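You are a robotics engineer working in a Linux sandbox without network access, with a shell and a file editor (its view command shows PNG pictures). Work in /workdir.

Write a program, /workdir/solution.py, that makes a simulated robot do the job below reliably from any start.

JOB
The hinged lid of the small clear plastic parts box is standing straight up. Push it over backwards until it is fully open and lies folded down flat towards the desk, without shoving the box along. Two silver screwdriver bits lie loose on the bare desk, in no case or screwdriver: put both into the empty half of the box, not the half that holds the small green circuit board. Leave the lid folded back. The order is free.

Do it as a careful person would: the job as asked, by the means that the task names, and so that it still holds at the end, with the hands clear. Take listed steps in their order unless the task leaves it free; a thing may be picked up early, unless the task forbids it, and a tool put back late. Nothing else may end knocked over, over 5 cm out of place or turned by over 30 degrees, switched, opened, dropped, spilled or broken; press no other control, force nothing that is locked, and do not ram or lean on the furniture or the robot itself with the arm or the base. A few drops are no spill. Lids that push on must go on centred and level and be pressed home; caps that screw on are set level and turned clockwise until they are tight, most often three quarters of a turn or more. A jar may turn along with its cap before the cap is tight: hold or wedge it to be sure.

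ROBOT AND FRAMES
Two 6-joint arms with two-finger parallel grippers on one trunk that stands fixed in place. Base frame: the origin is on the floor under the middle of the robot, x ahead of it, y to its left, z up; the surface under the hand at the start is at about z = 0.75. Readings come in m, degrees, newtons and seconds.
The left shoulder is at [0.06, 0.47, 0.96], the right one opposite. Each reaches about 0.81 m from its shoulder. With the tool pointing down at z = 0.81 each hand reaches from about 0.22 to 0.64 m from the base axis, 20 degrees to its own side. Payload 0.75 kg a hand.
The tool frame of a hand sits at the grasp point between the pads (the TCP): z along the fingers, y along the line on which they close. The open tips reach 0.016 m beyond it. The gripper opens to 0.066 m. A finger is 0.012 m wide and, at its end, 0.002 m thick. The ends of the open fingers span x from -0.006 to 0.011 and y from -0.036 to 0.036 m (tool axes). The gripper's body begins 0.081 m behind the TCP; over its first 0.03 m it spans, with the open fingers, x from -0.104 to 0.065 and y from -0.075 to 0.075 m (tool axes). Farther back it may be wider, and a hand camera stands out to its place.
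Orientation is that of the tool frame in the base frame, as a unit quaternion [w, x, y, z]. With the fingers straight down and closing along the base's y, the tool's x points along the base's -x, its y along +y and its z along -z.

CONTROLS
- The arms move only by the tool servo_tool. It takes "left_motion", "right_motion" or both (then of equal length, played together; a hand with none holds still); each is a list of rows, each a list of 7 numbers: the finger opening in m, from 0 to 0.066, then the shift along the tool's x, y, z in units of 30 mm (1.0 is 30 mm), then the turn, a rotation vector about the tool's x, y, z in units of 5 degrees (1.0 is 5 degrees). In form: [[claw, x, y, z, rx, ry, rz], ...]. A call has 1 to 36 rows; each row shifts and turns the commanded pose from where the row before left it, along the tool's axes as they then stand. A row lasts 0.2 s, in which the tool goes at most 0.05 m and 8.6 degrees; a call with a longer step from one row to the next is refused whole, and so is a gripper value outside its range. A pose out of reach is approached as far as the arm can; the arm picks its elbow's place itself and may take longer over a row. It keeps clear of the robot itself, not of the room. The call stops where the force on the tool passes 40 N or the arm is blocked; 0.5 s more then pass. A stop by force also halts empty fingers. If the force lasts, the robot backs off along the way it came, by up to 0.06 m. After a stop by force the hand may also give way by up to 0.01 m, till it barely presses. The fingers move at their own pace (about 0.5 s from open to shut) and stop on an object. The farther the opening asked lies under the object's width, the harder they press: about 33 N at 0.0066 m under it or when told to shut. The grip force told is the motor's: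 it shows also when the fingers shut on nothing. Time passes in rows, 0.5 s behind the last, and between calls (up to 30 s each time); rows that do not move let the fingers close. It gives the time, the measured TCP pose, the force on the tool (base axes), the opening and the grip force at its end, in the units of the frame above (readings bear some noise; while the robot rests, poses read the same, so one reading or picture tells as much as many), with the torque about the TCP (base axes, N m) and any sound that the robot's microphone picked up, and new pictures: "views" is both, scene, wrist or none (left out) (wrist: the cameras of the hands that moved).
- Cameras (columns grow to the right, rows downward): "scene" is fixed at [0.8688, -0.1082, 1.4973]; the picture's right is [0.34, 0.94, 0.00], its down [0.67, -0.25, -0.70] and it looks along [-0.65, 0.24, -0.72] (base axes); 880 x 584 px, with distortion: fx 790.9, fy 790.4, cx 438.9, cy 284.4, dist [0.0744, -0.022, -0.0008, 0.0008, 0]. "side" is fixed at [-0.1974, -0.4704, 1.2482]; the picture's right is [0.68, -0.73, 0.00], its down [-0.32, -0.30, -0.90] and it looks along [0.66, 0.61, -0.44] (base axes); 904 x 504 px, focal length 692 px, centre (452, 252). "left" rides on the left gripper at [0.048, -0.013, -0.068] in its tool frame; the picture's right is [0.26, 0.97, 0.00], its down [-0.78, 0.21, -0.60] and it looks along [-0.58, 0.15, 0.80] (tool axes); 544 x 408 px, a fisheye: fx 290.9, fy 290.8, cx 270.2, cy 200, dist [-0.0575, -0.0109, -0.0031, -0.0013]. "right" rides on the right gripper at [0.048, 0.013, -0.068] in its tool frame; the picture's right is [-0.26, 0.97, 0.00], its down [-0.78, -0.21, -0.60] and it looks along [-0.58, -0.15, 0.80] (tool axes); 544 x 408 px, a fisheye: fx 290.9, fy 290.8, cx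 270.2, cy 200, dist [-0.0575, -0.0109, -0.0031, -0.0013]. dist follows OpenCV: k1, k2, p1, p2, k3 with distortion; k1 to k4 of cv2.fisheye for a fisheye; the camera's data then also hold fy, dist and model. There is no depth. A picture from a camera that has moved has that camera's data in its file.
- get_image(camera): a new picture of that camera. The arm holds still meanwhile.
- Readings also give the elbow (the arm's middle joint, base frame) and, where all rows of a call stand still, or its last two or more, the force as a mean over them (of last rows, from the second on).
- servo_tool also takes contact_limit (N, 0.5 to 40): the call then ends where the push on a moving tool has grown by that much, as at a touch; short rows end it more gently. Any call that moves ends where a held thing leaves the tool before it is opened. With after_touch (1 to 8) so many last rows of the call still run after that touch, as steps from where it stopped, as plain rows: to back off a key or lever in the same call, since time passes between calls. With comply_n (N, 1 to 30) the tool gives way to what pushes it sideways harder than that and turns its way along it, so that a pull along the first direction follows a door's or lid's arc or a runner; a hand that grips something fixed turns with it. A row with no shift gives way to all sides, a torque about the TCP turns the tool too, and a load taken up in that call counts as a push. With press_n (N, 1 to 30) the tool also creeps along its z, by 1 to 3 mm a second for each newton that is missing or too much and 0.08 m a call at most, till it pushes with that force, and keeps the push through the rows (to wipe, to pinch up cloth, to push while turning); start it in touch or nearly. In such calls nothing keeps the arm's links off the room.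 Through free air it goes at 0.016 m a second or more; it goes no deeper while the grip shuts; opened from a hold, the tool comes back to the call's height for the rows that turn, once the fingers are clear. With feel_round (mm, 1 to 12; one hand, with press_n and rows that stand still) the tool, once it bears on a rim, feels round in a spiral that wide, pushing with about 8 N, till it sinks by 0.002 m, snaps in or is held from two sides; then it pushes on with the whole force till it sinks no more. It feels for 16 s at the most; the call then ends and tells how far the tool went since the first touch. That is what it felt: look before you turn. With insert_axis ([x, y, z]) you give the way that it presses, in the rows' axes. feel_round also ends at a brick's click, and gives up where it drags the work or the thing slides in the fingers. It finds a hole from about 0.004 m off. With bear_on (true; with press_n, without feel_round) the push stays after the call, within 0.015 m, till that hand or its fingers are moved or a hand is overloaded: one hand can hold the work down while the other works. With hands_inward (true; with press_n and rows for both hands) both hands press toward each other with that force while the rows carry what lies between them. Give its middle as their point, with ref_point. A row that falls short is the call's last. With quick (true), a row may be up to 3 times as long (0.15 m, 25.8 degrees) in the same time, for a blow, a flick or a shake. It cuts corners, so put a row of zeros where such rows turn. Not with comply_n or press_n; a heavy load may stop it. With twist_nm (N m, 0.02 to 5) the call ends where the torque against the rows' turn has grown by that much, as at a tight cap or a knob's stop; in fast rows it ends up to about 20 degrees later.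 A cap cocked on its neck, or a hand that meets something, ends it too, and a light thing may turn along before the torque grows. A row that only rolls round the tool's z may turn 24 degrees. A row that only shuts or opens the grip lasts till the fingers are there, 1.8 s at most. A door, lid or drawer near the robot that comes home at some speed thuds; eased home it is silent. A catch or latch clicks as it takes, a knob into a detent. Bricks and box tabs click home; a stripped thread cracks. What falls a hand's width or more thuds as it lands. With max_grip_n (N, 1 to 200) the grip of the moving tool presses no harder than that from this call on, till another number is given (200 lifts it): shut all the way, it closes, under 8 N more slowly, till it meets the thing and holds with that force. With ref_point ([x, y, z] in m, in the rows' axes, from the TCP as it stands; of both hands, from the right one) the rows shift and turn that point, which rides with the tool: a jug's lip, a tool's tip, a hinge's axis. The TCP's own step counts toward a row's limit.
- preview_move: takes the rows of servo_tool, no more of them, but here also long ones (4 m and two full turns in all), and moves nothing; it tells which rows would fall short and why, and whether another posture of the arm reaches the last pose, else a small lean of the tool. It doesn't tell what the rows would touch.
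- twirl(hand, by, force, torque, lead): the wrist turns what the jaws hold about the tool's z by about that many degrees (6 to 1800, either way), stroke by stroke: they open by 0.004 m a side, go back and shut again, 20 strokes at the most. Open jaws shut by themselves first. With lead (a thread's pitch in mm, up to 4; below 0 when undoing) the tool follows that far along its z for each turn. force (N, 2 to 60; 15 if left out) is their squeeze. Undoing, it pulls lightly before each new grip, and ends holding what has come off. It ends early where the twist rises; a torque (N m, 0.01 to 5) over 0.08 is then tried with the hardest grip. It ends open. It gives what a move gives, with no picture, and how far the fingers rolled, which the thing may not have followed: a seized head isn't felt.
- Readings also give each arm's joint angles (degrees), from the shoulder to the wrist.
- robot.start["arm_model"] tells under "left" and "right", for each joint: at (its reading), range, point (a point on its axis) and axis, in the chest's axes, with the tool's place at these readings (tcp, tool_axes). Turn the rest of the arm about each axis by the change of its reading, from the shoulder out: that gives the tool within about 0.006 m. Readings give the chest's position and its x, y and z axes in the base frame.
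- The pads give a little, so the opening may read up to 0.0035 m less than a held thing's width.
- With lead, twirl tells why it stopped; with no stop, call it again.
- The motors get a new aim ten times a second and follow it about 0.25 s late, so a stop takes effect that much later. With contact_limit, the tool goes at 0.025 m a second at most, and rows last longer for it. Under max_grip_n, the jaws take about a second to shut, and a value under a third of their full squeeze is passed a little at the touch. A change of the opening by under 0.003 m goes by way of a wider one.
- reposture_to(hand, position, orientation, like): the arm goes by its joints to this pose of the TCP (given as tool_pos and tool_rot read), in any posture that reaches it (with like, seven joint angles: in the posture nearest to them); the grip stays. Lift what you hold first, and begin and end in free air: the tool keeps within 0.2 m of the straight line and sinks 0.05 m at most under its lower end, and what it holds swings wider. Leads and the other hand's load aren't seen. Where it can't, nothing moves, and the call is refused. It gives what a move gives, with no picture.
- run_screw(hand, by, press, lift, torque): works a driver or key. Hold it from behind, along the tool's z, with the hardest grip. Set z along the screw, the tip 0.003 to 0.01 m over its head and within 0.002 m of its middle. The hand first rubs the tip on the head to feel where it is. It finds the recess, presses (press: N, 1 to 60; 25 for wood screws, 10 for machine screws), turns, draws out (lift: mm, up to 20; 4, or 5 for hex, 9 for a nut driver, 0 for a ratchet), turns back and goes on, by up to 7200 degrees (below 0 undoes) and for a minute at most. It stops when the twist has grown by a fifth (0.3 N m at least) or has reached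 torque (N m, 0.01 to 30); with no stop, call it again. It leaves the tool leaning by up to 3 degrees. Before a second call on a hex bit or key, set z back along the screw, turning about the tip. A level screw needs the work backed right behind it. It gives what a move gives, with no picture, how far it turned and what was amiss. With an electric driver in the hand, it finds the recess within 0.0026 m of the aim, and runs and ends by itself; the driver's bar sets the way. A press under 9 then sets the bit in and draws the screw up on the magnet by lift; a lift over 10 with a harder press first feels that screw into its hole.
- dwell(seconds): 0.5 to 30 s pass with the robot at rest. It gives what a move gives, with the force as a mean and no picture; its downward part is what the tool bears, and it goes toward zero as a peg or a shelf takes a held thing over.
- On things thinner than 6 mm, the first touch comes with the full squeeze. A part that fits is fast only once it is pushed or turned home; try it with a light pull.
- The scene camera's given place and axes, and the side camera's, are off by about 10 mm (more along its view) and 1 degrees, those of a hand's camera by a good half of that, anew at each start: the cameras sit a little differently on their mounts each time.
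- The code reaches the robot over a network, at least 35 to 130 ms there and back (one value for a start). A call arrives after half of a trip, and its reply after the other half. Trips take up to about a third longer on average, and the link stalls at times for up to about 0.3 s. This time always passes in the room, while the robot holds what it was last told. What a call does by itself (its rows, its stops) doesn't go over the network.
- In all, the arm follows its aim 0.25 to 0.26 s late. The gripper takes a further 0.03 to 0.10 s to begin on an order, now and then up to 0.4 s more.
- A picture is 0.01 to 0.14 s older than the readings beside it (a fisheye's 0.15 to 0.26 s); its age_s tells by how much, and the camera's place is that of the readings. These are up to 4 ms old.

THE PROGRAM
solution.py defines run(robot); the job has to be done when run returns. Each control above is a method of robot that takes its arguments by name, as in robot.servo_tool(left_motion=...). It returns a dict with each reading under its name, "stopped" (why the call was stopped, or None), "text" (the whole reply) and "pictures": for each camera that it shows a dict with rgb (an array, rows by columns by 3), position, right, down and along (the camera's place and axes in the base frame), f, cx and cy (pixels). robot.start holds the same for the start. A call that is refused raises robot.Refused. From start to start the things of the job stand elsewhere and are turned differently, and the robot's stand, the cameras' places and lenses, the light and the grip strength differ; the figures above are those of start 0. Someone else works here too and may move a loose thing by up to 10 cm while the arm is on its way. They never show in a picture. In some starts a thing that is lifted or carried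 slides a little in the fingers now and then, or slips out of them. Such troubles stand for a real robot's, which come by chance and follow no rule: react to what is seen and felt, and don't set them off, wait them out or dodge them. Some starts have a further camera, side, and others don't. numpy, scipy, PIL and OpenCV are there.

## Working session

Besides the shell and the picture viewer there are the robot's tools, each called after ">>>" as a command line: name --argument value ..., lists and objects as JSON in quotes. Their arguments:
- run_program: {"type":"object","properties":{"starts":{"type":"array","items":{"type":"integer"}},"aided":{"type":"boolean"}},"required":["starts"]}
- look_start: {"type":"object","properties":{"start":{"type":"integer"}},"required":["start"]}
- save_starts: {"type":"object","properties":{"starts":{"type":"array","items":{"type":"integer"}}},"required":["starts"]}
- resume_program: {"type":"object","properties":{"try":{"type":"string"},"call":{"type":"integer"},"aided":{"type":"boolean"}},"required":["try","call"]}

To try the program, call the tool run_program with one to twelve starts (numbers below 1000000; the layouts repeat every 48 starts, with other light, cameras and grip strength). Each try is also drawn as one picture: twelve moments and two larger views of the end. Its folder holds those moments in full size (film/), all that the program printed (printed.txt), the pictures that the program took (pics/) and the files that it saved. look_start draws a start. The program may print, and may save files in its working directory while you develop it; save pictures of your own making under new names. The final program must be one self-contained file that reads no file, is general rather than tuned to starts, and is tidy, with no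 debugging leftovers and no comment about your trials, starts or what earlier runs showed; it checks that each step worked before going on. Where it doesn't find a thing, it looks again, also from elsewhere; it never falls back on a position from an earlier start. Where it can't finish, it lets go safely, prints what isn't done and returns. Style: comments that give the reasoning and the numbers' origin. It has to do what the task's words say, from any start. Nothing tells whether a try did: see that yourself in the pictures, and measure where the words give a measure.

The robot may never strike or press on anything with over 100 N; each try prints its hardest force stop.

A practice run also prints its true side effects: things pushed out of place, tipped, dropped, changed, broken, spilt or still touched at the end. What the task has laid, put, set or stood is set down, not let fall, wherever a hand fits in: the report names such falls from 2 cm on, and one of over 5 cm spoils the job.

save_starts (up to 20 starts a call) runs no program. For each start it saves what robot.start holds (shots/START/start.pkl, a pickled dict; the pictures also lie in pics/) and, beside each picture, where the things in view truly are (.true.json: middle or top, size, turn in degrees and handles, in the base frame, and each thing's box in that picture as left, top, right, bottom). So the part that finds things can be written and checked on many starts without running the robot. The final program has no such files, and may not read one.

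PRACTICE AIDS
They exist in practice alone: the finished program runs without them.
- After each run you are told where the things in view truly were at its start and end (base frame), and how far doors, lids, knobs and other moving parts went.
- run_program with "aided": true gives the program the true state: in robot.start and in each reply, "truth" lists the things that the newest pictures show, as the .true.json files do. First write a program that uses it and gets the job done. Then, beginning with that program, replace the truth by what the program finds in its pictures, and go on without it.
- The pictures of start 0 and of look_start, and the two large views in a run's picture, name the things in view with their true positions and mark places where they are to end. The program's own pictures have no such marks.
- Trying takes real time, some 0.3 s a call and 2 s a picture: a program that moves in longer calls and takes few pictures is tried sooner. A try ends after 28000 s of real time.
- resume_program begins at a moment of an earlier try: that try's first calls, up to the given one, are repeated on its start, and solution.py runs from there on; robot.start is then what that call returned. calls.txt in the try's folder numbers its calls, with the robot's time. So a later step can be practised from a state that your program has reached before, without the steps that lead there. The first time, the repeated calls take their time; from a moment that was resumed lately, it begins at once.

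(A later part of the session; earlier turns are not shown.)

```bash
cd /workdir && cat src/p5_job.py
```

```text
from p4_plan import *
# ---8<---

PUSH_RADIUS = 0.058                          # far out on the lid, where least force is needed, yet short of its edge
CERTAIN = 1.0                                # the quality of a lead where the fingers have been at a bit
LID_TIPPED = 60.0                            # leaning forward so far, the lid leaves room for the hand behind it

# From z = 0.9 a hand camera has a clear view of 0.14 by 0.4 m, from 0.05 m behind the fingers on (left side).
SURVEY_SPOTS = np.array([(0.25, 0.28), (0.36, 0.28), (0.47, 0.28), (0.57, 0.26),
                         (0.56, 0.1), (0.47, 0.08), (0.36, 0.08), (0.25, 0.08)])
SURVEY_CHANGES = [((0.0, 0.0), 0.0), ((0.04, -0.04), -40.0), ((0.02, 0.02), 40.0)]      # shift and heading, in turn


class Job:
    """Looks, does the next thing that is still to be done, and looks again."""

    def __init__(self, robot):
        self.robot = robot
        self.arms = [Arm(robot, "left"), Arm(robot, "right")]
        self.box = self.desk = None
        self.lid = self.expected = LID_UP    # the lid's angle as last measured, and where it has been pushed to since
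        self.leads = []                      # loose bits seen from afar, the clearest first
        self.misses = []                     # the poses of grasps that brought nothing up
        self.inside = []                     # the bits last seen in the empty half, by their distance from the divider
        self.folds = self.delivered = 0
        self.surveys = self.vain_surveys = 0

    # ---- looking

    def use(self, arm):
        for other in self.arms:
            if other is not arm:
                other.park()

    def box_arm(self):
        return min(self.arms, key=lambda arm: apart(arm.shoulder, self.box.hinge))

    def look(self, arm):
        return arm.trued(View(arm.picture(), arm.axes @ arm.mount), arm.tip)

    def survey(self):
        """Both hands go over the desk: finds the box, the loose bits and the bare wood."""
        (shift, yaw), shots = SURVEY_CHANGES[self.surveys % len(SURVEY_CHANGES)], []
        self.surveys += 1
        for arm in self.arms:
            self.use(arm)
            side, taken = np.sign(arm.shoulder[1]), []
            for x, y in SURVEY_SPOTS + shift:
                arm.travel(np.array([x, side * y, 0.9]), side * yaw)
                taken.append((arm.picture(), arm.tip, arm.axes))
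            if arm.mount is None:
                arm.mount = finger_shift([picture for picture, _, _ in taken], arm.tcp, arm.axes)
            if arm.mount is None:
                raise Trouble(f"the {arm.side} camera doesn't show its fingertips")
            shots += [Shot(arm, View(picture, axes @ arm.mount), tip, axes) for picture, tip, axes in taken]
        views = [shot.arm.trued(shot.view, shot.tip) for shot in shots]
        boxes = [(np.linalg.norm(box.board - view.place), box) for view in views if (box := find_box(view))]
        self.box = min(boxes, key=lambda pair: pair[0])[1] if boxes else self.box_from_afar()
        self.desk = Desk(shots, self.box)
        self.note([bit for view in views for bit in loose_bits(view, self.box)
                   if np.linalg.norm(bit.place - view.place) < 0.31])

    def box_from_afar(self):
        box = find_box(View(self.robot.get_image(camera="scene")["pictures"]["scene"]))
        if box is None:
            self.desk = None                 # calls for a new survey
            raise Trouble("the box is not in sight")
        return box

    def facing_lid(self, arm):
        """The heading across the hinge, backwards if the wrist can roll that far."""
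        backwards = self.box.yaw + 90
        return backwards if abs(wrap(backwards - arm.bearing(self.box.hinge))) < 150 else backwards + 180

    def over_box(self, arm):
        """Brings the hand over the box and finds the box from there."""
        self.use(arm)
        for _ in range(4):
            before = self.box
            # The picture ends 0.05 m short of the fingers, so a hand that faces forwards has to stand over the lid.
            yaw = self.facing_lid(arm)
            v = -0.032 if unit(yaw) @ before.v > 0 else 0.035 if self.expected > 120 else -0.005
            arm.hover(before.point(0.0, v, DESK), yaw)
            view = self.look(arm)
            box = find_box(view)
            self.box = box or self.box_from_afar()
            if box and box.matches(before):
                return view
        self.desk = None
        raise Trouble("the box doesn't show from above")

    def inspect(self, arm):
        """Measures the box's place and the lid's angle.

        The hand is tilted by up to 6 degrees against its readings, which shifts the board by 14 mm from up
        here, and by more from higher up. The tilt is the turn that makes the two heights agree.
        """
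        low, low_tip = self.over_box(arm), arm.tip
        arm.move(low_tip - 0.065 * arm.axes[:, 2])
        high = self.look(arm)
        again = find_box(high)
        if again is None or not again.matches(self.box):
            raise Trouble("the box doesn't show in the same place twice")
        sights = [(low, low_tip, self.box.board), (high, arm.tip, again.board)]

        def board_places(tilt):
            turn = Rotation.from_rotvec([*tilt, 0.0])
            return [view.turned(tip, turn).at_level(tip + turn.apply(board - tip), BOARD_Z)
                    for view, tip, board in sights]

        tilt = least_squares(lambda tilt: np.subtract(*board_places(tilt))[:2], [0.0, 0.0], bounds=(-0.15, 0.15)).x
        arm.tilt = arm.tilt + Rotation.from_euler("z", -arm.bearing(arm.tip), degrees=True).apply([*tilt, 0.0])
        views = [view.turned(tip, Rotation.from_rotvec([*tilt, 0.0])) for view, tip, _ in sights]
        self.box = align_box(views, find_box(views[0]) or Box(board_places(tilt)[0], self.box.yaw))
        self.lid = self.expected = lid_angle(views, self.box, self.expected)
        self.desk = Desk(self.desk.shots, self.box)      # the tilt had shifted the map too

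    def look_inside(self, arm, expected):
        """Counts the bits in the empty half from close by; once more if one is missing, as a shadow may hide it."""
        for beyond, distance in ((0.014, 0.085), (0.035, 0.115)):        # the camera sees what is short of the fingers
            spot = self.box.empty_half + beyond * unit(yaw_and_lean(arm.axes)[0])
            arm.move(spot - distance * arm.axes[:, 2], step=0.012, via=[at_height(arm.tip, max(arm.tip[2], CARRY))])
            view = self.look(arm)
            self.inside = bits_inside(view, find_box(view) or self.box)
            if len(self.inside) >= expected:
                break

    def slipped_into_box(self, arm, lead):
        """Whether a bit that the fingers lost over the box, or close by it, shows in the empty half."""
        if lead.quality != CERTAIN or not self.lid_down() or self.box.outside(lead.place) > 0.03:
            return False
        self.over_box(arm)
        self.look_inside(arm, self.delivered + 1)
        return len(self.inside) > self.delivered

    def note(self, bits):
        """Adds sightings to the leads. The hands' tilt errors put the same bit up to 3 cm apart in two pictures."""
        for bit in sorted(bits, key=lambda bit: -bit.quality):
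            if self.worth_trying(bit) and all(apart(bit.place, lead.place) > 0.03 for lead in self.leads):
                self.leads.append(bit)
        self.leads.sort(key=lambda lead: -lead.quality)

    def failed_yaws(self, bit):
        return [miss.yaw for miss in self.misses if apart(miss.tip, bit.place) < 0.02]

    def worth_trying(self, bit):
        """It lies on bare wood and hasn't kept escaping the fingers. Most faint sightings are mere glints."""
        return (self.desk.gap(bit.place[None])[0] > 0 and bit.place[0] > self.desk.edge - 0.02
                and len(self.failed_yaws(bit)) < (6 if bit.quality > 0.09 else 2))

    def bits_near(self, view, point, radius):
        """The loose bits round a point, the clearest first."""
        bits = loose_bits(view, self.box)
        return [bit for bit in bits if apart(bit.place, point) < radius and self.worth_trying(bit)]

    # ---- the lid

    def lid_down(self):
        """Flat, or pressed down three times over: more strokes won't change what the pictures make of it."""
        return self.lid >= FOLDED or (self.folds >= 3 and self.lid > 135)

    def stroke(self, arm, path):
        """Comes down at the path's start with shut fingers and follows it slowly."""
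        yaw = self.facing_lid(arm)
        options = [Pose(path[-1], yaw, lean, (pitch / 6) ** 2 + (roll / 8) ** 2)
                   for lean, pitch, roll in leans(yaw, range(-27, 28, 3), range(-27, 28, 3))]
        pose = best_pose(arm, options, 0.0, self.desk, lambda points: np.ones(len(points)))
        if pose is None:
            raise Trouble("the lid is out of reach")
        arm.travel(at_height(path[0], TRAVEL), pose.yaw, pose.lean, opening=0.0)
        arm.move(path[0], pose.yaw, pose.lean, step=0.012)
        arm.move(path[-1], pose.yaw, pose.lean, step=0.006, via=path[1:-1])

    def arc(self, start, end):
        """The fingertips' way round the hinge, led in from 35 mm off. They touch the lid 7 mm from their middle."""
        box, sense = self.box, np.sign(end - start)
        points = [box.hinge + PUSH_RADIUS * box.along_lid(angle) - sense * 0.007 * np.sin(np.radians(angle)) * box.v
                  for angle in np.linspace(start, end, 16)]
        return [points[0] - sense * 0.03 * box.v] + points

    def fold_lid(self, arm):
        """Round the hinge till just short of its stop, then straight down, 2 mm more for the readings' error."""
        *path, _, _, end = self.arc(min(self.lid, 145.0), LID_FLAT)
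        self.stroke(arm, path + [end + 0.014 * UP])
        self.expected = LID_FLAT
        arm.move(end + 0.005 * UP, step=0.003)
        arm.lower(end[2] + arm.tip[2] - arm.lowest() - 0.002)
        self.folds += 1

    def tip_lid(self, arm):
        path = self.arc(self.lid, LID_TIPPED)
        self.stroke(arm, path + [path[-1] + 0.015 * self.box.v + 0.01 * UP])
        self.expected = LID_TIPPED

    def raise_lid(self, arm):
        """Stands a lid up that leans forward.

        Its edge meets the fingers' side and has to rise, at first by 0.6 of its way back. The fingers rise
        more steeply, so that their friction lifts it; else the two would jam and the box be shoved.
        """
        edge = self.box.hinge + LID_LENGTH * self.box.along_lid(self.lid)
        self.stroke(arm, [edge - 0.037 * self.box.v - 0.045 * UP, self.box.point(0.0, -0.003, HINGE_Z + 0.071)])
        self.expected = LID_UP

    def in_lids_way(self, arm, bit):
        """Whether the folded lid would lie over the bit, or so close beside it that it is hard to pick up."""
        if self.box.outside(bit.place, v_range=(0.0, LID_LENGTH)) > 0.05:
            return False
        pose = plan_grasp(arm, bit, self.desk, self.box, LID_FLAT)
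        return pose is None or pose.cost > 10 or self.box.outside(bit.place, v_range=(0.0, LID_LENGTH)) < 0.02

    def bit_behind_lid(self, arm):
        """The bit that is in the lid's way, or None. Looks from three places along the lid, which shows edge-on."""
        behind, seen = self.box.point(0.0, 0.045, DESK), []
        along = min((self.box.yaw, self.box.yaw + 180), key=lambda yaw: abs(wrap(yaw - arm.bearing(behind))))
        for shift in (-0.055, 0.0, 0.055):
            arm.hover(behind + shift * unit(along), along)
            seen += self.bits_near(self.look(arm), behind, 0.12)
        for bit in sorted(seen, key=lambda bit: -bit.quality):
            # A glint on something tall moves from picture to picture; the sightings of a bit add up.
            evidence = sum(other.quality for other in seen if apart(other.place, bit.place) < 0.008)
            known = any(lead.quality > 0.1 and apart(lead.place, bit.place) < 0.03 for lead in self.leads)
            if (evidence > 0.1 or known) and self.in_lids_way(arm, bit):
                return bit
        return None

    def open_lid(self):
        """One step towards the folded lid; the next one begins by measuring what came of it."""
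        arm = self.box_arm()
        self.inspect(arm)
        if self.lid_down():
            return
        bit = self.bit_behind_lid(arm)
        if bit is None:
            self.inspect(arm)
            (self.raise_lid if self.lid < 80 else self.fold_lid)(arm)
            return
        # A cost over 16, or a miss, means that the hand is squeezed between the lid and something else.
        now, tipped = (plan_grasp(arm, bit, self.desk, self.box, angle) for angle in (self.lid, LID_TIPPED))
        bearable = 0 if self.failed_yaws(bit) else 16
        if self.lid > 80 and tipped and (now is None or now.cost > max(bearable, tipped.cost + 4)):
            self.inspect(arm)
            self.tip_lid(arm)
        else:
            self.pick(arm, bit)

    # ---- the bits

    def pick(self, arm, bit):
        """Comes down over the bit, looking again on the way, and pinches its shank."""
        pose = plan_grasp(arm, bit, self.desk, self.box, self.lid, self.failed_yaws(bit))
        if pose is None:
            raise Trouble("the hand doesn't fit over the bit")
        self.leads = [bit] + [lead for lead in self.leads if apart(lead.place, bit.place) > 0.035]
        self.misses.append(pose)
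        arm.travel(at_height(bit.place, TRAVEL), pose.yaw, pose.lean, opening=0.03)
        # The hand's tilt error shifts what its camera sees by less and less as the fingertips come down to it.
        thickers = []
        for height in (0.075, 0.045, 0.022):
            arm.move(at_height(bit.place, DESK + height), pose.yaw, pose.lean, step=0.015)
            view = self.look(arm)
            if not thickers:
                bit = next(iter(self.bits_near(view, bit.place, 0.025)), bit)
            bit, thicker = trace_bit(view, bit)
            if bit is None:
                raise Trouble("the bit is no longer where it was")
            thickers.append(thicker)
        self.leads[0] = bit._replace(quality=CERTAIN)
        self.straddle(arm, bit, pose, 0.0045 * np.clip(np.mean(thickers[1:]) / 0.3, -1.0, 1.0))
        # Tilted fingers touch the desk with one tip only. Nearly shut, both come down to it, and they must
        # stay there while they pinch: above the hexagon's corners they would slide off it.
        arm.grip(0.008)
        if arm.force[2] < 10.0:              # more than the joints' friction: they bear on the desk as it is
            arm.lower(arm.tip[2] - 0.002)
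        arm.grip(PINCH)
        if arm.holds():
            arm.rise(CARRY)
        if not arm.holds():
            arm.grip(0.012)
            raise Trouble("the fingers missed the bit")
        self.misses.pop()
        self.leads.pop(0)

    def straddle(self, arm, bit, pose, to_shank):
        """Stands the open fingers on the desk either side of the shank, whose middle is `to_shank` along the bit."""
        arm.opening = 0.02 + 0.012 * abs(np.sin(np.radians(pose.yaw - bit.axis)))
        aim = bit.place + to_shank * unit(bit.axis)
        for last in (False, False, True):
            arm.move(at_height(aim, DESK + 0.007), pose.yaw, pose.lean, step=0.003, via=[at_height(aim, DESK + 0.016)])
            arm.lower(DESK - 0.008)
            if arm.lowest() > DESK + 0.008:
                raise Trouble("a finger came down on something beside the bit")
            # Height readings are off by up to 4 mm, which shifts the slanting view as much. Now the desk is known.
            seen, _ = trace_bit(self.look(arm), bit._replace(place=at_height(bit.place, arm.lowest() + 0.002)))
            if seen is None or seen.quality < 0.7 or last:       # a poor fit means that a finger hides part of it
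                return
            # Tilted along the bit, the fingertips bite nearer their low corner.
            bite = arm.tip - 0.005 * arm.axes[2, 0] * arm.axes[:, 0]
            bit, miss = seen, at_height(seen.place + to_shank * unit(seen.axis) - bite, 0.0)
            if abs(miss @ unit(bit.axis)) < 0.003 and abs(miss @ unit(bit.axis + 90)) < 0.005:
                return
            aim = aim + miss
            arm.move(at_height(arm.tip, DESK + 0.016), pose.yaw, pose.lean, step=0.006)

    def fetch(self, lead):
        """Checks a lead from right above, with the arm that has the shortest reach to it and to the box."""
        able = [arm for arm in self.arms if apart(arm.shoulder, lead.place) < FARTHEST + 0.02]
        if not able:
            return
        arm = min(able, key=lambda arm: max(apart(arm.shoulder, lead.place), apart(arm.shoulder, self.box.empty_half)))
        self.use(arm)
        if self.slipped_into_box(arm, lead):
            self.delivered += 1
            return
        # Tall things stand at the desk's ends; the camera sees 0.15 m to either side.
        spot = np.clip(lead.place, [0.0, -0.31, 0.0], [1.0, 0.31, 1.0])
        arm.hover(spot, arm.bearing(spot))
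        view = self.look(arm)
        box = find_box(view) or self.box
        if not box.matches(self.box):        # someone has moved it
            self.box = box
        bits = self.bits_near(view, lead.place, 0.13)
        self.note(bits)
        bit = next((bit for bit in bits if apart(bit.place, lead.place) < 0.04), None)
        if bit is None and lead.quality == CERTAIN:
            bit = next(filter(self.worth_trying, bits_by_clutter(view, box, lead.place)), None)
        if bit:
            self.pick(arm, bit)

    def carry(self, arm, pose):
        way, low = self.desk.way(arm, arm.tip, pose.tip, self.box, self.lid)
        low = low and not any(apart(point, bump) < 0.04 for point in way for bump in arm.bumps)
        height = CARRY if low else TRAVEL
        arm.rise(height)
        way = [at_height(point, height) for point in way]
        arm.move(way[-1], pose.yaw, pose.lean, step=0.016, via=way[:-1])
        if not low:
            arm.move(at_height(pose.tip, CARRY), pose.yaw, pose.lean, step=0.016)
        if not arm.holds():
            raise Trouble("the bit slipped out")

    def set_down(self, arm, pose):
        """Down by feel, and open in two stages, so that the bit is neither let fall nor flicked."""
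        arm.move(pose.tip + 0.005 * UP, pose.yaw, pose.lean, step=0.004, via=[pose.tip + 0.028 * UP])
        arm.lower(pose.tip[2] - 0.009)
        if self.box.outside(pose.tip) < 0:   # fingers that press on the light box would drag it as they open
            arm.relax()
        if not arm.holds():
            raise Trouble("the bit slipped out")
        arm.grip(0.007)
        arm.grip(0.011)
        self.vain_surveys = 0

    def lay_aside(self, arm):
        """On the bare desk, out of the lid's way, where the arm that is nearer the box can take the bit up again."""
        taker = min(self.arms, key=lambda arm: apart(arm.shoulder, self.box.empty_half))
        pose = plan_stopover(arm, taker, self.desk, self.box, self.lid)
        if pose is None:
            raise Trouble("there is no free spot for the bit")
        self.carry(arm, pose)
        self.set_down(arm, pose)
        self.leads.insert(0, Bit(at_height(pose.tip, BIT_Z), pose.yaw, CERTAIN))

    def box_from_close(self, arm):
        """The box as this hand sees it in this posture; leaning, the hand is up to 35 mm from where it is read."""
        for shift in (0.008, -0.012, 0.024, 0.0):        # gets glare, the picture's edge or a finger off the board
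            box = find_box(self.look(arm))
            if box and box.matches(self.box, 0.04):
                return box
            arm.move(arm.tip + arm.axes @ [shift, 0.0, -0.015], step=0.012)
        self.over_box(arm)
        raise Trouble("the box is no longer where it was")

    def put_in_box(self, arm, pose):
        """Stops over the empty half to find the box once more, then sets the bit down on its floor."""
        for _ in range(3):
            ahead = unit(pose.yaw)           # the board is in view when the fingers point 5 mm beyond its middle
            beyond = 0.005 - (CARRY - BOARD_Z) * np.tan(np.radians(pose.lean @ ahead[:2]))
            self.carry(arm, pose._replace(tip=self.box.point(0.026, -0.038, CARRY) + beyond * ahead))
            self.box = self.box_from_close(arm)
            pose = plan_place(arm, self.desk, self.box, self.inside)
            if pose is None:
                return self.lay_aside(arm)
            # The hand's error changes as it turns, so any more than a slight turn calls for another look.
            if Rotation.from_matrix(arm.axes.T @ attitude(pose.yaw, pose.lean)).magnitude() < np.radians(15):
                break
        self.set_down(arm, pose)
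        self.delivered += 1
        self.look_inside(arm, self.delivered)

    def deliver(self, arm):
        pose = plan_place(arm, self.desk, self.box, self.inside) if self.lid_down() else None
        try:
            if pose:
                self.put_in_box(arm, pose)
            else:
                self.lay_aside(arm)
        except Trouble:
            if not arm.holds():
                self.leads.insert(0, Bit(at_height(arm.tip, BIT_Z), 0.0, CERTAIN))
            raise

    # ---- the whole job

    def step(self):
        """Does the next thing; False when nothing is left to do. The lid comes first: it is in the hands' way."""
        holder = next((arm for arm in self.arms if arm.holds()), None)
        if self.desk is None:
            self.survey()
        elif holder:
            self.deliver(holder)
        elif not self.lid_down():
            self.open_lid()
        elif min(self.delivered, len(self.inside)) >= 2:
            self.inspect(self.box_arm())     # the hands have been close by the lid since it was measured
            return not self.lid_down()
        elif self.leads:
            self.fetch(self.leads.pop(0))
        elif self.vain_surveys < (1 if max(self.delivered, len(self.inside)) >= 2 else len(SURVEY_CHANGES)):
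            self.vain_surveys += 1
            self.survey()
        else:
            return False
        return True

    def attempt(self, action, *arguments):
        """The action's result, or None if it went wrong."""
        try:
            return action(*arguments)
        except (Trouble, self.robot.Refused) as trouble:
            print(f"Setback: {trouble}.")
            return None

    def let_go(self, arm):
        """A bit that is still in the hand is lowered onto whatever lies below it."""
        if arm.holds():
            arm.lower(DESK - 0.006)
            arm.grip(0.011)

    def work(self):
        for _ in range(50):                  # the job takes 5 to 14 steps; the rest are for false leads and retries
            if self.attempt(self.step) is False or sum(len(arm.bumps) for arm in self.arms) > 5:
                break
        for arm in self.arms:
            self.attempt(self.let_go, arm)
            self.attempt(arm.park)
        undone = [] if self.lid >= FOLDED else ["the lid doesn't show as folded flat"]
        if min(self.delivered, len(self.inside)) < 2:
            undone.append(f"of the two bits, {self.delivered} went into the box and {len(self.inside)} show there")
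        print(f"Not done: {'; '.join(undone)}." if undone else "Done: the lid lies flat and both bits are in the box.")


def run(robot):
    Job(robot).work()
```

```bash
cd /workdir && grep -nE "!|INJECT|stop|STOP|bump" runs/033_start278/dev.txt | cut -c1-260; echo ---; grep -n -B22 -A40 "INJECT" runs/033_start278/dev.txt | cut -c1-220 | head -150
```

```text
156: 157.5    < plan_stopover Pose([0.5350 -0.0550 0.7530] yaw-139 lean[ 23. -33.] c26.7)
165: 173.2     INJECT slip
166: 173.2    ! set_down Trouble('the left arm stopped: INJECTED slip')
198: 203.1    . r [0.5428 -0.0446 0.7588] w0.0070 g0 [9.2, 7.8, -0.7] stopped in row 1 (right hand): the force on the tool passed its limit at 40 N (the readings are from after the stop); the commanded pose is now the measured one 
199: 203.1   ! pick Trouble('the right arm stopped: stopped in row 1 (right hand): the force on the tool passed its limit at 40 N (the readings are from after the stop); the commanded pose is now the measured one')
---
143- 149.1      . l [0.5551 0.1988 0.7495] w0.0222 g0 [1.7, -0.5, 11.7]  
144- 149.1     pic 36 lid 170.0 [0.405, -0.116, 0.773] -7.0 f [0.426, -0.159, 0.754] c [0.556, 0.204, 0.752]
145- 149.1     < trace_bit [Bit([0.5543 0.2058] ax86 q0.92), -1.015]
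146- 150.3    . l [0.5566 0.1991 0.7490] w0.0083 g0 [4.7, -1.4, 9.5]  
147- 150.3    > lower left 0.747
148- 151.3     . l [0.5567 0.1991 0.7489] w0.0081 g0 [-2.6, 1.8, 10.7]  
149- 152.2     . l [0.5568 0.1991 0.7489] w0.0080 g0 [-4.9, 2.7, 12.4]  
150- 153.2     . l [0.5570 0.1991 0.7488] w0.0077 g0 [-2.1, 1.9, 13.8]  
151- 155.7    . l [0.5589 0.1992 0.7486] w0.0043 g6 [-3.6, 4.7, 14.3]  
152- 157.5    . l [0.5552 0.1970 0.7902] w0.0041 g6 [-0.5, 1.2, -8.5]  
153- 157.5  > deliver  left
154- 157.5   < plan_place None
155- 157.5   > lay_aside  left
156- 157.5    < plan_stopover Pose([0.5350 -0.0550 0.7530] yaw-139 lean[ 23. -33.] c26.7)
157- 157.5    > carry  left Pose([0.5350 -0.0550 0.7530] yaw-139 lean[ 23. -33.] c26.7)
158- 157.5     way low True 13
159- 166.3     . l [0.5439 -0.0144 0.7902] w0.0041 g6 [23.9, -21.5, -7.8]  
160- 168.3     . l [0.5325 -0.0539 0.7919] w0.0041 g6 [-16.6, 18.0, 5.1]  
161- 168.3    > set_down  left Pose([0.5350 -0.0550 0.7530] yaw-139 lean[ 23. -33.] c26.7)
162- 170.2     . l [0.5375 -0.0555 0.7734] w0.0041 g7 [-17.1, 17.0, 7.1]  
163- 172.2     . l [0.5375 -0.0551 0.7731] w0.0118 g0 [8.9, -10.1, 0.6]  
164- 173.2     . l [0.5376 -0.0550 0.7731] w0.0023 g0 [10.1, -9.5, -0.6]  
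165: 173.2     INJECT slip
166: 173.2    ! set_down Trouble('the left arm stopped: INJECTED slip')
167- 173.2  > fetch  Bit([0.5376 -0.0550] ax0 q1.00)
168- 176.2   . l [0.5398 -0.0537 0.8860] w0.0023 g0 [15.1, -15.3, -7.0]  
169- 181.9   . l [0.3295 0.3612 0.9795] w0.0659 g0 [13.6, -5.7, 0.8]  
170- 181.9   > slipped_into_box  right Bit([0.5376 -0.0550] ax0 q1.00)
171- 181.9   < slipped_into_box False
172- 185.9   . r [0.5164 -0.0752 0.8827] w0.0659 g0 [-23.3, -21.1, -4.4]  
173- 185.9   pic 37 lid 170.0 [0.405, -0.116, 0.773] -7.0 f [0.426, -0.159, 0.754] c [0.534, -0.048, 0.752]
174- 185.9   > bits_near   [0.5376 -0.0550 0.7520] 0.130
175- 185.9   < bits_near [Bit([0.5376 -0.0445] ax-138 q0.15)]
176- 185.9   > pick  right Bit([0.5376 -0.0445] ax-138 q0.15)
177- 185.9    < plan_grasp Pose([0.5376 -0.0445 0.7500] yaw-108 lean[ 8. 24.] c10.7)
178- 192.1    . r [0.5386 -0.0434 0.8831] w0.0298 g0 [8.8, 6.9, 5.2]  
179- 193.8    . r [0.5385 -0.0445 0.8278] w0.0298 g0 [2.6, 1.4, 5.4]  
180- 193.8    pic 38 lid 170.0 [0.405, -0.116, 0.773] -7.0 f [0.426, -0.159, 0.754] c [0.534, -0.048, 0.752]
181- 193.8    > bits_near   [0.5376 -0.0445 0.7520] 0.025
182- 193.8    < bits_near [Bit([0.5385 -0.0486] ax-140 q0.16)]
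183- 193.8    < trace_bit [Bit([0.5370 -0.0498] ax-140 q0.81), -1.657]
184- 195.6    . r [0.5353 -0.0495 0.7951] w0.0298 g0 [6.4, 5.0, 3.9]  
185- 195.6    pic 39 lid 170.0 [0.405, -0.116, 0.773] -7.0 f [0.426, -0.159, 0.754] c [0.534, -0.048, 0.752]
186- 195.6    < trace_bit [Bit([0.5371 -0.0507] ax-140 q0.86), -1.914]
187- 197.0    . r [0.5375 -0.0498 0.7723] w0.0298 g0 [5.1, 4.2, 4.4]  
188- 197.0    pic 40 lid 170.0 [0.405, -0.116, 0.773] -7.0 f [0.426, -0.159, 0.754] c [0.534, -0.048, 0.752]
189- 197.0    < trace_bit [Bit([0.5380 -0.0498] ax-143 q0.84), -2.007]
190- 197.0    > straddle  right Bit([0.5380 -0.0498] ax-143 q0.84) Pose([0.5376 -0.0445 0.7500] yaw-108 lean[ 8. 24.] c10.7) -0.004
191- 199.3     . r [0.5413 -0.0478 0.7585] w0.0271 g1 [-21.5, -16.7, 7.4]  
192- 199.3     > lower right 0.742
193- 200.3      . r [0.5433 -0.0470 0.7588] w0.0272 g1 [-17.0, -12.9, 7.6]  
194- 201.2      . r [0.5441 -0.0468 0.7588] w0.0274 g1 [-2.7, -1.7, 9.0]  
195- 202.2      . r [0.5442 -0.0468 0.7587] w0.0273 g1 [-14.1, -11.0, 10.7]  
196- 202.2     pic 41 lid 170.0 [0.405, -0.116, 0.773] -7.0 f [0.426, -0.159, 0.754] c [0.534, -0.048, 0.752]
197- 202.2     < trace_bit [Bit([0.5373 -0.0490] ax-140 q0.85), -1.205]
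198- 203.1    . r [0.5428 -0.0446 0.7588] w0.0070 g0 [9.2, 7.8, -0.7] stopped in row 1 (right hand): the force on the tool passed its limit at 40 N (the readings are from after the stop); the commanded pose is now the me
199- 203.1   ! pick Trouble('the right arm stopped: stopped in row 1 (right hand): the force on the tool passed its limit at 40 N (the readings are from after the stop); the commanded pose is now the measured one')
200- 203.1  > fetch  Bit([0.5380 -0.0498] ax-143 q1.00)
201- 203.1   > slipped_into_box  right Bit([0.5380 -0.0498] ax-143 q1.00)
202- 203.1   < slipped_into_box False
203- 206.3   . r [0.5426 -0.0464 0.8871] w0.0086 g0 [-4.3, -2.2, -9.6]  
204- 212.3   . r [0.5158 -0.0727 0.8895] w0.0655 g0 [0.8, -0.4, -7.1]  
205- 212.3   pic 42 lid 170.0 [0.405, -0.116, 0.773] -7.0 f [0.426, -0.159, 0.754] c [0.538, -0.048, 0.752]
206- 212.3   > bits_near   [0.5380 -0.0498 0.7520] 0.130
```

```bash
cd /workdir && cat src/p1_motion.py
```

```text
import cv2
import numpy as np
from scipy.optimize import least_squares
from scipy.spatial.transform import Rotation

DESK = 0.75                                  # height of the desk top, from the task
UP = np.array([0.0, 0.0, 1.0])
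FINGERS_DOWN = np.diag([-1.0, 1.0, -1.0])    # tool axes with the fingers straight down
TIP = np.array([0.003, 0.0, 0.016])          # middle of the fingers' ends, tool frame
WRIST = np.array([0.0, 0.0, -0.2])           # wrist centre, tool frame (arm model)
REACH = 0.575                                # of 0.606; with a straighter elbow its friction reads as 40 N at the hand
OPEN = 0.066
PINCH = 0.0025                               # 7 N on a 4 mm bit (5 N a mm); a full squeeze shoots it out of the tips
TRAVEL = 0.885                               # tip height that clears the upright lid (0.85) and the clutter


class Trouble(Exception):
    """A step did not work out; the caller backs off, looks again and retries."""


def unit(angle):
    """Level unit vector at a heading in degrees."""
    return np.array([np.cos(np.radians(angle)), np.sin(np.radians(angle)), 0.0])


def heading(vector):
    return np.degrees(np.arctan2(vector[1], vector[0]))


def wrap(angle):
    return (angle + 180.0) % 360.0 - 180.0


def at_height(point, z):
    return np.array([point[0], point[1], z])


def apart(a, b):
    """Distance of two points, seen from above."""
    return float(np.hypot(a[0] - b[0], a[1] - b[1]))


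def attitude(yaw, lean=(0.0, 0.0)):
    """Tool axes: the hand camera faces heading `yaw`, the fingers lean by the level vector `lean` (degrees)."""
    tilt = Rotation.from_rotvec([lean[1], -lean[0], 0.0], degrees=True)
    return (tilt * Rotation.from_euler("z", yaw, degrees=True)).as_matrix() @ FINGERS_DOWN


def yaw_and_lean(axes):
    """The inverse of attitude()."""
    level = axes[:2, 2]
    size = np.linalg.norm(level)
    lean = level / max(size, 1e-9) * np.degrees(np.arctan2(size, -axes[2, 2]))
    upright = attitude(0.0, lean) @ FINGERS_DOWN
    return heading(-(upright.T @ axes)[:, 0]), lean


class Arm:
    """One arm: its readings, its kinematics, and moves that make up for the joints' friction."""

    JOINTS = [0, 1, 3, 4, 5, 6]              # the third of the seven readings is a fixed dummy

    def __init__(self, robot, side):
        self.robot, self.side = robot, side
        model = robot.start["arm_model"][side]
        chest = np.array(robot.start["chest position"])
        self.zero = np.array(model["at"])[self.JOINTS]
        self.limits = np.array(model["range"])[self.JOINTS]
        self.pivots = np.array(model["point"])[self.JOINTS] + chest
        spins = np.array(model["axis"])[self.JOINTS]
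        self.spins = spins / np.linalg.norm(spins, axis=1, keepdims=True)
        self.zero_tcp = np.array(model["tcp"]) + chest
        self.zero_axes = Rotation.from_matrix(np.array(model["tool_axes"]).T).as_matrix()
        self.shoulder = self.pivots[1]
        self.slack = np.zeros(6)             # command minus reading, per joint, in degrees
        self.opening = OPEN
        self.mount = None                    # the hand camera's offset from its given place, once measured
        self.tilt = np.zeros(3)              # the hand's true attitude against the read one, seen along the arm
        self.bumps = []                      # where the fingertips were when a move was stopped by force
        self.joints = self.zero
        self.read(robot.start)

    def read(self, reply):
        w, x, y, z = reply[self.side + "_tool_rot"]
        self.axes = Rotation.from_quat([x, y, z, w]).as_matrix()
        self.tcp = np.array(reply[self.side + "_tool_pos"])
        self.tip = self.tcp + self.axes @ TIP
        self.joints = self.inverse(self.tip, self.axes, np.array(reply[self.side + "_joint angles"])[self.JOINTS])
        self.squeeze = reply[self.side + "_grasp_force"]
        self.force = np.array(reply[self.side + "_force"])

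    def forward(self, joints):
        """TCP, tool axes and Jacobian at these joint angles."""
        turn, shift, lines = np.eye(3), np.zeros(3), []
        for pivot, spin, angle in zip(self.pivots, self.spins, np.radians(joints - self.zero)):
            lines.append((turn @ pivot + shift, turn @ spin))
            step = cv2.Rodrigues(spin * angle)[0]
            turn, shift = turn @ step, turn @ (pivot - step @ pivot) + shift
        tcp = turn @ self.zero_tcp + shift
        points, spins = np.array(lines).transpose(1, 0, 2)
        return tcp, turn @ self.zero_axes, np.hstack([np.cross(spins, tcp - points), spins]).T

    def inverse(self, tip, axes, joints):
        """Joint angles for a pose, by Newton steps from a posture close by."""
        for _ in range(12):
            tcp, now, jacobian = self.forward(joints)
            miss = np.r_[tip - axes @ TIP - tcp, cv2.Rodrigues(axes @ now.T)[0].ravel()]
            if np.abs(miss).max() < 2e-5:
                break
            joints = joints + np.clip(np.degrees(np.linalg.lstsq(jacobian, miss, rcond=1e-3)[0]), -15, 15)
        return joints

    def bearing(self, point):
        return heading(point - self.shoulder)

    def stretch(self, tip, axes):
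        return np.linalg.norm(tip + axes @ (WRIST - TIP) - self.shoulder)

    def lean_to_reach(self, tip, lean=(0.0, 0.0)):
        """Adds as much outward lean as it takes to bring the wrist within reach."""
        outward, lean = unit(self.bearing(tip))[:2], np.array(lean, float)
        while self.stretch(tip, attitude(0.0, lean)) > REACH and np.linalg.norm(lean) < 70:
            lean += 0.25 * outward
        return lean

    def joints_allow(self, tip, lean):
        """Whether the joints before the roll stay 4 degrees inside their ranges at this pose."""
        joints = self.inverse(tip, attitude(self.bearing(tip), lean), np.r_[self.joints[:5], 0.0])[:5]
        return bool(np.all((joints > self.limits[:5, 0] + 4) & (joints < self.limits[:5, 1] - 4)))

    def dead_band(self, joints):
        """How far each joint trails its command while it turns down / up (degrees, measured in free air).

        The shoulder's friction grows with its load, so with the hand's distance: over 2 cm at the fingers.
        """
        distance = apart(self.forward(joints)[0], self.shoulder)
        return (np.array([-0.2, -3.4 * distance, -0.1, 0.0, -0.45, -0.2]),
                np.array([0.15, 0.35, 0.65, 0.0, 0.0, 0.25]))

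    def line(self, tips, yaw, lean, step):
        """Poses along straight lines through the points; the roll goes the way round that its joint allows."""
        yaw0, lean0 = yaw_and_lean(self.axes)
        corners = np.vstack([self.tip, tips])
        lengths = np.r_[0.0, np.cumsum(np.linalg.norm(np.diff(corners, axis=0), axis=1) + 1e-9)]
        bearing0, bearing1 = self.bearing(corners[0]), self.bearing(corners[-1])
        roll0, roll1 = wrap(yaw0 - bearing0), wrap(yaw - bearing1)
        turn = max(abs(roll1 - roll0 + bearing1 - bearing0), np.linalg.norm(lean - lean0))
        count = int(max(1, np.ceil(lengths[-1] / step), np.ceil(turn / 6.0)))
        poses = []
        for share in np.arange(1, count + 1) / count:
            point = np.array([np.interp(share * lengths[-1], lengths, axis) for axis in corners.T])
            poses.append((point, attitude(self.bearing(point) + roll0 + share * (roll1 - roll0),
                                          self.lean_to_reach(point, lean0 + share * (lean - lean0)))))
        return poses

    def follow(self, poses):
        """Takes the tip through the poses. A joint that turns round gets its dead band added at once."""
        joints, slack = self.joints, self.slack
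        commands, sense, anchor = [joints + slack], np.zeros(6), joints
        for tip, axes in poses:
            target = self.inverse(tip, axes, joints)
            # A joint counts as under way once it is to go 0.15 degrees: about a millimetre at the fingers.
            moved = np.abs(target - anchor) > 0.15
            sense = np.where(moved, np.sign(target - anchor), sense)
            anchor = np.where(moved, target, anchor)
            low, high = self.dead_band(target)
            slack = np.where(sense > 0, high, np.where(sense < 0, low, slack))
            if len(commands) == 1:
                commands.append(joints + slack)
            joints = target
            commands.append(joints + slack)
        before = self.joints
        self.play(self.rows(commands))
        # A joint that did turn is at the edge of its band; one that stuck has taken up part of it.
        low, high = self.dead_band(self.joints)
        turned = (np.abs(self.joints - before) > 0.3) & (sense != 0)
        self.slack = np.where(turned, slack, np.clip(commands[-1] - self.joints, low, high))

    def lower(self, z):
        """Goes on from a descent in steps of 2 mm: to the height z, or till the fingers bear on something.

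        Friction alone makes the hand trail and shows as force, so a touch is when both grow (2 N a millimetre).
        """
        top, sliding, sunk = self.tip[2], max(self.force[2], 4.0), 0.0
        while self.tip[2] > z + 0.0005:
            depth = np.clip(self.tip[2] - z, 0.001, 0.002)
            command = self.joints + self.slack
            deeper = self.inverse(self.tip - depth * UP, self.axes, self.joints) + self.slack
            self.play(self.rows([command, deeper]))
            self.slack, sunk = deeper - self.joints, sunk + depth
            behind = sunk - (top - self.tip[2])
            if behind > 0.007 or behind > 0.0015 and self.force[2] > sliding + 3.0:
                break

    def relax(self):
        """Puts each command in the middle of its dead band: the hand stays where it is, and presses on nothing."""
        middle = np.mean(self.dead_band(self.joints), axis=0)
        self.play(self.rows([self.joints + self.slack, self.joints + middle]))
        self.slack = middle

    def rows(self, commands):
        """servo_tool rows (units of 30 mm and 5 degrees) through these joint commands."""
        rows = []
        for start, end in zip(commands, commands[1:]):
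            (tcp0, axes0, _), (tcp1, axes1, _) = self.forward(start), self.forward(end)
            turn = Rotation.from_matrix(axes0.T @ axes1).as_rotvec()
            parts = int(max(np.linalg.norm(tcp1 - tcp0) / 0.048, np.degrees(np.linalg.norm(turn)) / 8.4)) + 1
            for part in range(parts):
                axes = axes0 @ Rotation.from_rotvec(turn * part / parts).as_matrix()
                row = np.r_[self.opening, axes.T @ (tcp1 - tcp0) / 0.03 / parts, np.degrees(turn) / 5.0 / parts]
                rows.append(row.tolist())
        return rows

    def play(self, rows):
        rows = rows + [[self.opening, 0, 0, 0, 0, 0, 0]]     # the arm is 0.25 s late: let it settle
        for first in range(0, len(rows), 36):
            held = self.holds()
            reply = self.robot.servo_tool(**{self.side + "_motion": rows[first:first + 36]})
            self.read(reply)
            if reply["stopped"]:
                self.slack = np.zeros(6)     # after a stop the command is put where the tool is
                if held == self.holds():     # else it stopped because the bit slipped out
                    self.bumps.append(self.tip)
                raise Trouble(f"the {self.side} arm stopped: {reply['stopped']}")

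    def move(self, tip, yaw=None, lean=None, step=0.025, via=()):
        """Takes the tip along straight lines, `step` metres a row."""
        yaw_now, lean_now = yaw_and_lean(self.axes)
        self.follow(self.line([*via, tip], yaw_now if yaw is None else yaw,
                              lean_now if lean is None else np.array(lean, float), step))

    def rise(self, z=TRAVEL):
        if self.tip[2] < z - 0.012:
            self.move(at_height(self.tip, z), via=[self.tip + 0.01 * UP], step=0.012)

    def travel(self, tip, yaw, lean=(0.0, 0.0), opening=OPEN):
        """Up out of the clutter first; the fingers change their opening only on the way across."""
        self.rise()
        self.opening = PINCH if self.holds() else opening
        self.move(tip, yaw, lean)

    def hover(self, point, yaw):
        """Points the fingers at a spot from above; the hand camera then has it in clear view, short of them."""
        outward, tip, lean = unit(self.bearing(point)), at_height(point, TRAVEL), 0.0
        while self.stretch(tip, attitude(0.0, lean * outward[:2])) > REACH and lean < 50:
            lean += 0.5
            tip = at_height(point - (TRAVEL - DESK) * np.tan(np.radians(lean)) * outward, TRAVEL)
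        self.travel(tip, yaw, lean * outward[:2])

    def grip(self, opening):
        self.opening = opening
        self.play([[opening, 0, 0, 0, 0, 0, 0]])

    def lowest(self):
        """Height of the lowest corner of the tilted fingertips, which are 10 mm wide."""
        return self.tip[2] - 0.005 * abs(self.axes[2, 0]) - self.opening / 2 * abs(self.axes[2, 1])

    def holds(self):
        """The pinch leaves a gap, so empty fingers press with next to nothing."""
        return self.opening == PINCH and self.squeeze > 2.0

    def park(self):
        """High up on its own side, out of the other arm's way."""
        spot = np.array([0.33, np.sign(self.shoulder[1]) * 0.36, 0.98])
        if np.linalg.norm(self.tip - spot) > 0.03:
            self.travel(spot, 0.0)

    def picture(self):
        return self.robot.get_image(camera=self.side)["pictures"][self.side]

    def trued(self, view, tip):
        """A view of the hand camera, taken with the fingers at `tip`, put right by the hand's measured tilt."""
        tilt = Rotation.from_euler("z", self.bearing(tip), degrees=True).apply(self.tilt)
        return view.turned(tip, Rotation.from_rotvec(tilt))
```

```bash
cd /workdir && grep -n -B16 -A36 "INJECT" runs/033_start332/dev.txt | cut -c1-220 | head -90; tail -5 runs/033_start332/printed.txt
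```

```text
81- 103.8      . l [0.5546 0.2499 0.7525] w0.0211 g0 [-1.5, 0.5, 4.4]  
82- 104.8      . l [0.5545 0.2497 0.7516] w0.0212 g0 [-10.7, 4.1, 6.9]  
83- 105.8      . l [0.5547 0.2497 0.7515] w0.0216 g0 [-9.9, 4.8, 9.4]  
84- 105.8     pic 29 lid 170.0 [0.428, -0.075, 0.773] -162.0 f [0.349, -0.177, 0.752] c [0.556, 0.254, 0.752]
85- 105.8     < trace_bit [Bit([0.5526 0.2539] ax86 q0.81), -1.610]
86- 107.1    . l [0.5537 0.2497 0.7514] w0.0104 g4 [-2.9, 1.8, 12.1]  
87- 108.3    . l [0.5533 0.2494 0.7514] w0.0045 g3 [-11.0, 5.2, 10.3]  
88- 110.1    . l [0.5510 0.2506 0.7867] w0.0043 g5 [-1.2, 1.5, -8.4]  
89- 110.1  > deliver  left
90- 110.1   < plan_place Pose([0.3999 -0.0443 0.7560] yaw103 lean[13. -5.] c17.4)
91- 110.1   > put_in_box  left Pose([0.3999 -0.0443 0.7560] yaw103 lean[13. -5.] c17.4)
92- 110.1    > carry  left Pose([0.3931 -0.0415 0.7920] yaw103 lean[13. -5.] c17.4)
93- 110.1     way low True 19
94- 116.0     . l [0.4748 -0.0295 0.7971] w0.0042 g6 [13.1, -15.2, -6.1]  
95- 117.2     . l [0.4748 -0.0293 0.7974] w0.0121 g0 [19.7, -23.3, -5.9]  
96- 118.3     . l [0.4743 -0.0295 0.7978] w0.0025 g0 [10.1, -12.8, -7.4]  
97: 118.3     INJECT slip
98: 118.3    ! carry Trouble('the left arm stopped: INJECTED slip')
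99- 118.3  > fetch  Bit([0.4743 -0.0295] ax0 q1.00)
100- 120.9   . l [0.4740 -0.0315 0.9039] w0.0025 g0 [18.9, -24.5, -1.6]  
101- 125.3   . l [0.3279 0.3571 0.9771] w0.0659 g0 [12.9, -5.9, 1.8]  
102- 125.3   > slipped_into_box  right Bit([0.4743 -0.0295] ax0 q1.00)
103- 129.1    . r [0.4207 -0.0527 0.8830] w0.0659 g0 [-11.0, -14.2, -0.9]  
104- 129.1    pic 30 lid 170.0 [0.428, -0.075, 0.773] -162.0 f [0.349, -0.177, 0.752] c [0.467, -0.026, 0.757]
105- 129.1    > look_inside  right 1
106- 131.2     . r [0.3958 -0.0658 0.8352] w0.0659 g0 [15.7, 17.2, -2.8]  
107- 131.2     pic 31 lid 170.0 [0.428, -0.075, 0.773] -162.0 f [0.349, -0.177, 0.752] c [0.467, -0.026, 0.757]
108- 133.1     . r [0.3994 -0.0883 0.8669] w0.0659 g0 [13.1, 15.6, -3.5]  
109- 133.1     pic 32 lid 170.0 [0.428, -0.075, 0.773] -162.0 f [0.349, -0.177, 0.752] c [0.467, -0.026, 0.757]
110- 133.1    <inside []
111- 133.1   < slipped_into_box False
112- 134.7   . r [0.4002 -0.0879 0.8848] w0.0659 g0 [-1.3, -0.4, -7.5]  
113- 139.9   . r [0.4616 -0.0441 0.8860] w0.0659 g0 [-15.8, -15.9, -2.1]  
114- 139.9   pic 33 lid 170.0 [0.428, -0.075, 0.773] -162.0 f [0.349, -0.177, 0.752] c [0.467, -0.026, 0.757]
115- 139.9   > bits_near   [0.4743 -0.0295 0.7520] 0.130
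116- 139.9   < bits_near []
117- 139.9  > fetch  Bit([0.3546 -0.1756] ax-153 q0.16)
118- 139.9   > slipped_into_box  right Bit([0.3546 -0.1756] ax-153 q0.16)
119- 139.9   < slipped_into_box False
120- 142.5   . r [0.3555 -0.1760 0.8857] w0.0659 g0 [10.8, 11.9, -1.6]  
121- 142.5   pic 34 lid 170.0 [0.428, -0.075, 0.773] -162.0 f [0.349, -0.177, 0.752] c [0.467, -0.026, 0.757]
122- 142.5   > bits_near   [0.3546 -0.1756 0.7520] 0.130
123- 142.5   < bits_near [Bit([0.3540 -0.1797] ax-155 q0.18)]
124- 142.5   > pick  right Bit([0.3540 -0.1797] ax-155 q0.18)
125- 142.5    < plan_grasp Pose([0.3540 -0.1797 0.7500] yaw25 lean[-3. -6.] c5.1)
126- 144.6    . r [0.3541 -0.1786 0.8852] w0.0297 g0 [-10.6, -12.1, -2.5]  
127- 146.6    . r [0.3553 -0.1807 0.8266] w0.0297 g0 [1.5, 1.8, 6.3]  
128- 146.6    pic 35 lid 170.0 [0.428, -0.075, 0.773] -162.0 f [0.349, -0.177, 0.752] c [0.467, -0.026, 0.757]
129- 146.6    > bits_near   [0.3540 -0.1797 0.7520] 0.025
130- 146.6    < bits_near [Bit([0.3529 -0.1792] ax-156 q0.18)]
131- 146.6    < trace_bit [Bit([0.3518 -0.1797] ax-156 q0.92), -1.551]
132- 148.3    . r [0.3506 -0.1793 0.7938] w0.0297 g0 [2.8, 0.8, 5.0]  
133- 148.3    pic 36 lid 170.0 [0.428, -0.075, 0.773] -162.0 f [0.349, -0.177, 0.752] c [0.467, -0.026, 0.757]
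134- 148.3    < trace_bit [Bit([0.3506 -0.1795] ax-156 q0.93), -0.954]
Setback: the left arm stopped: INJECTED slip.
Not done: of the two bits, 1 went into the box and 1 show there.
```

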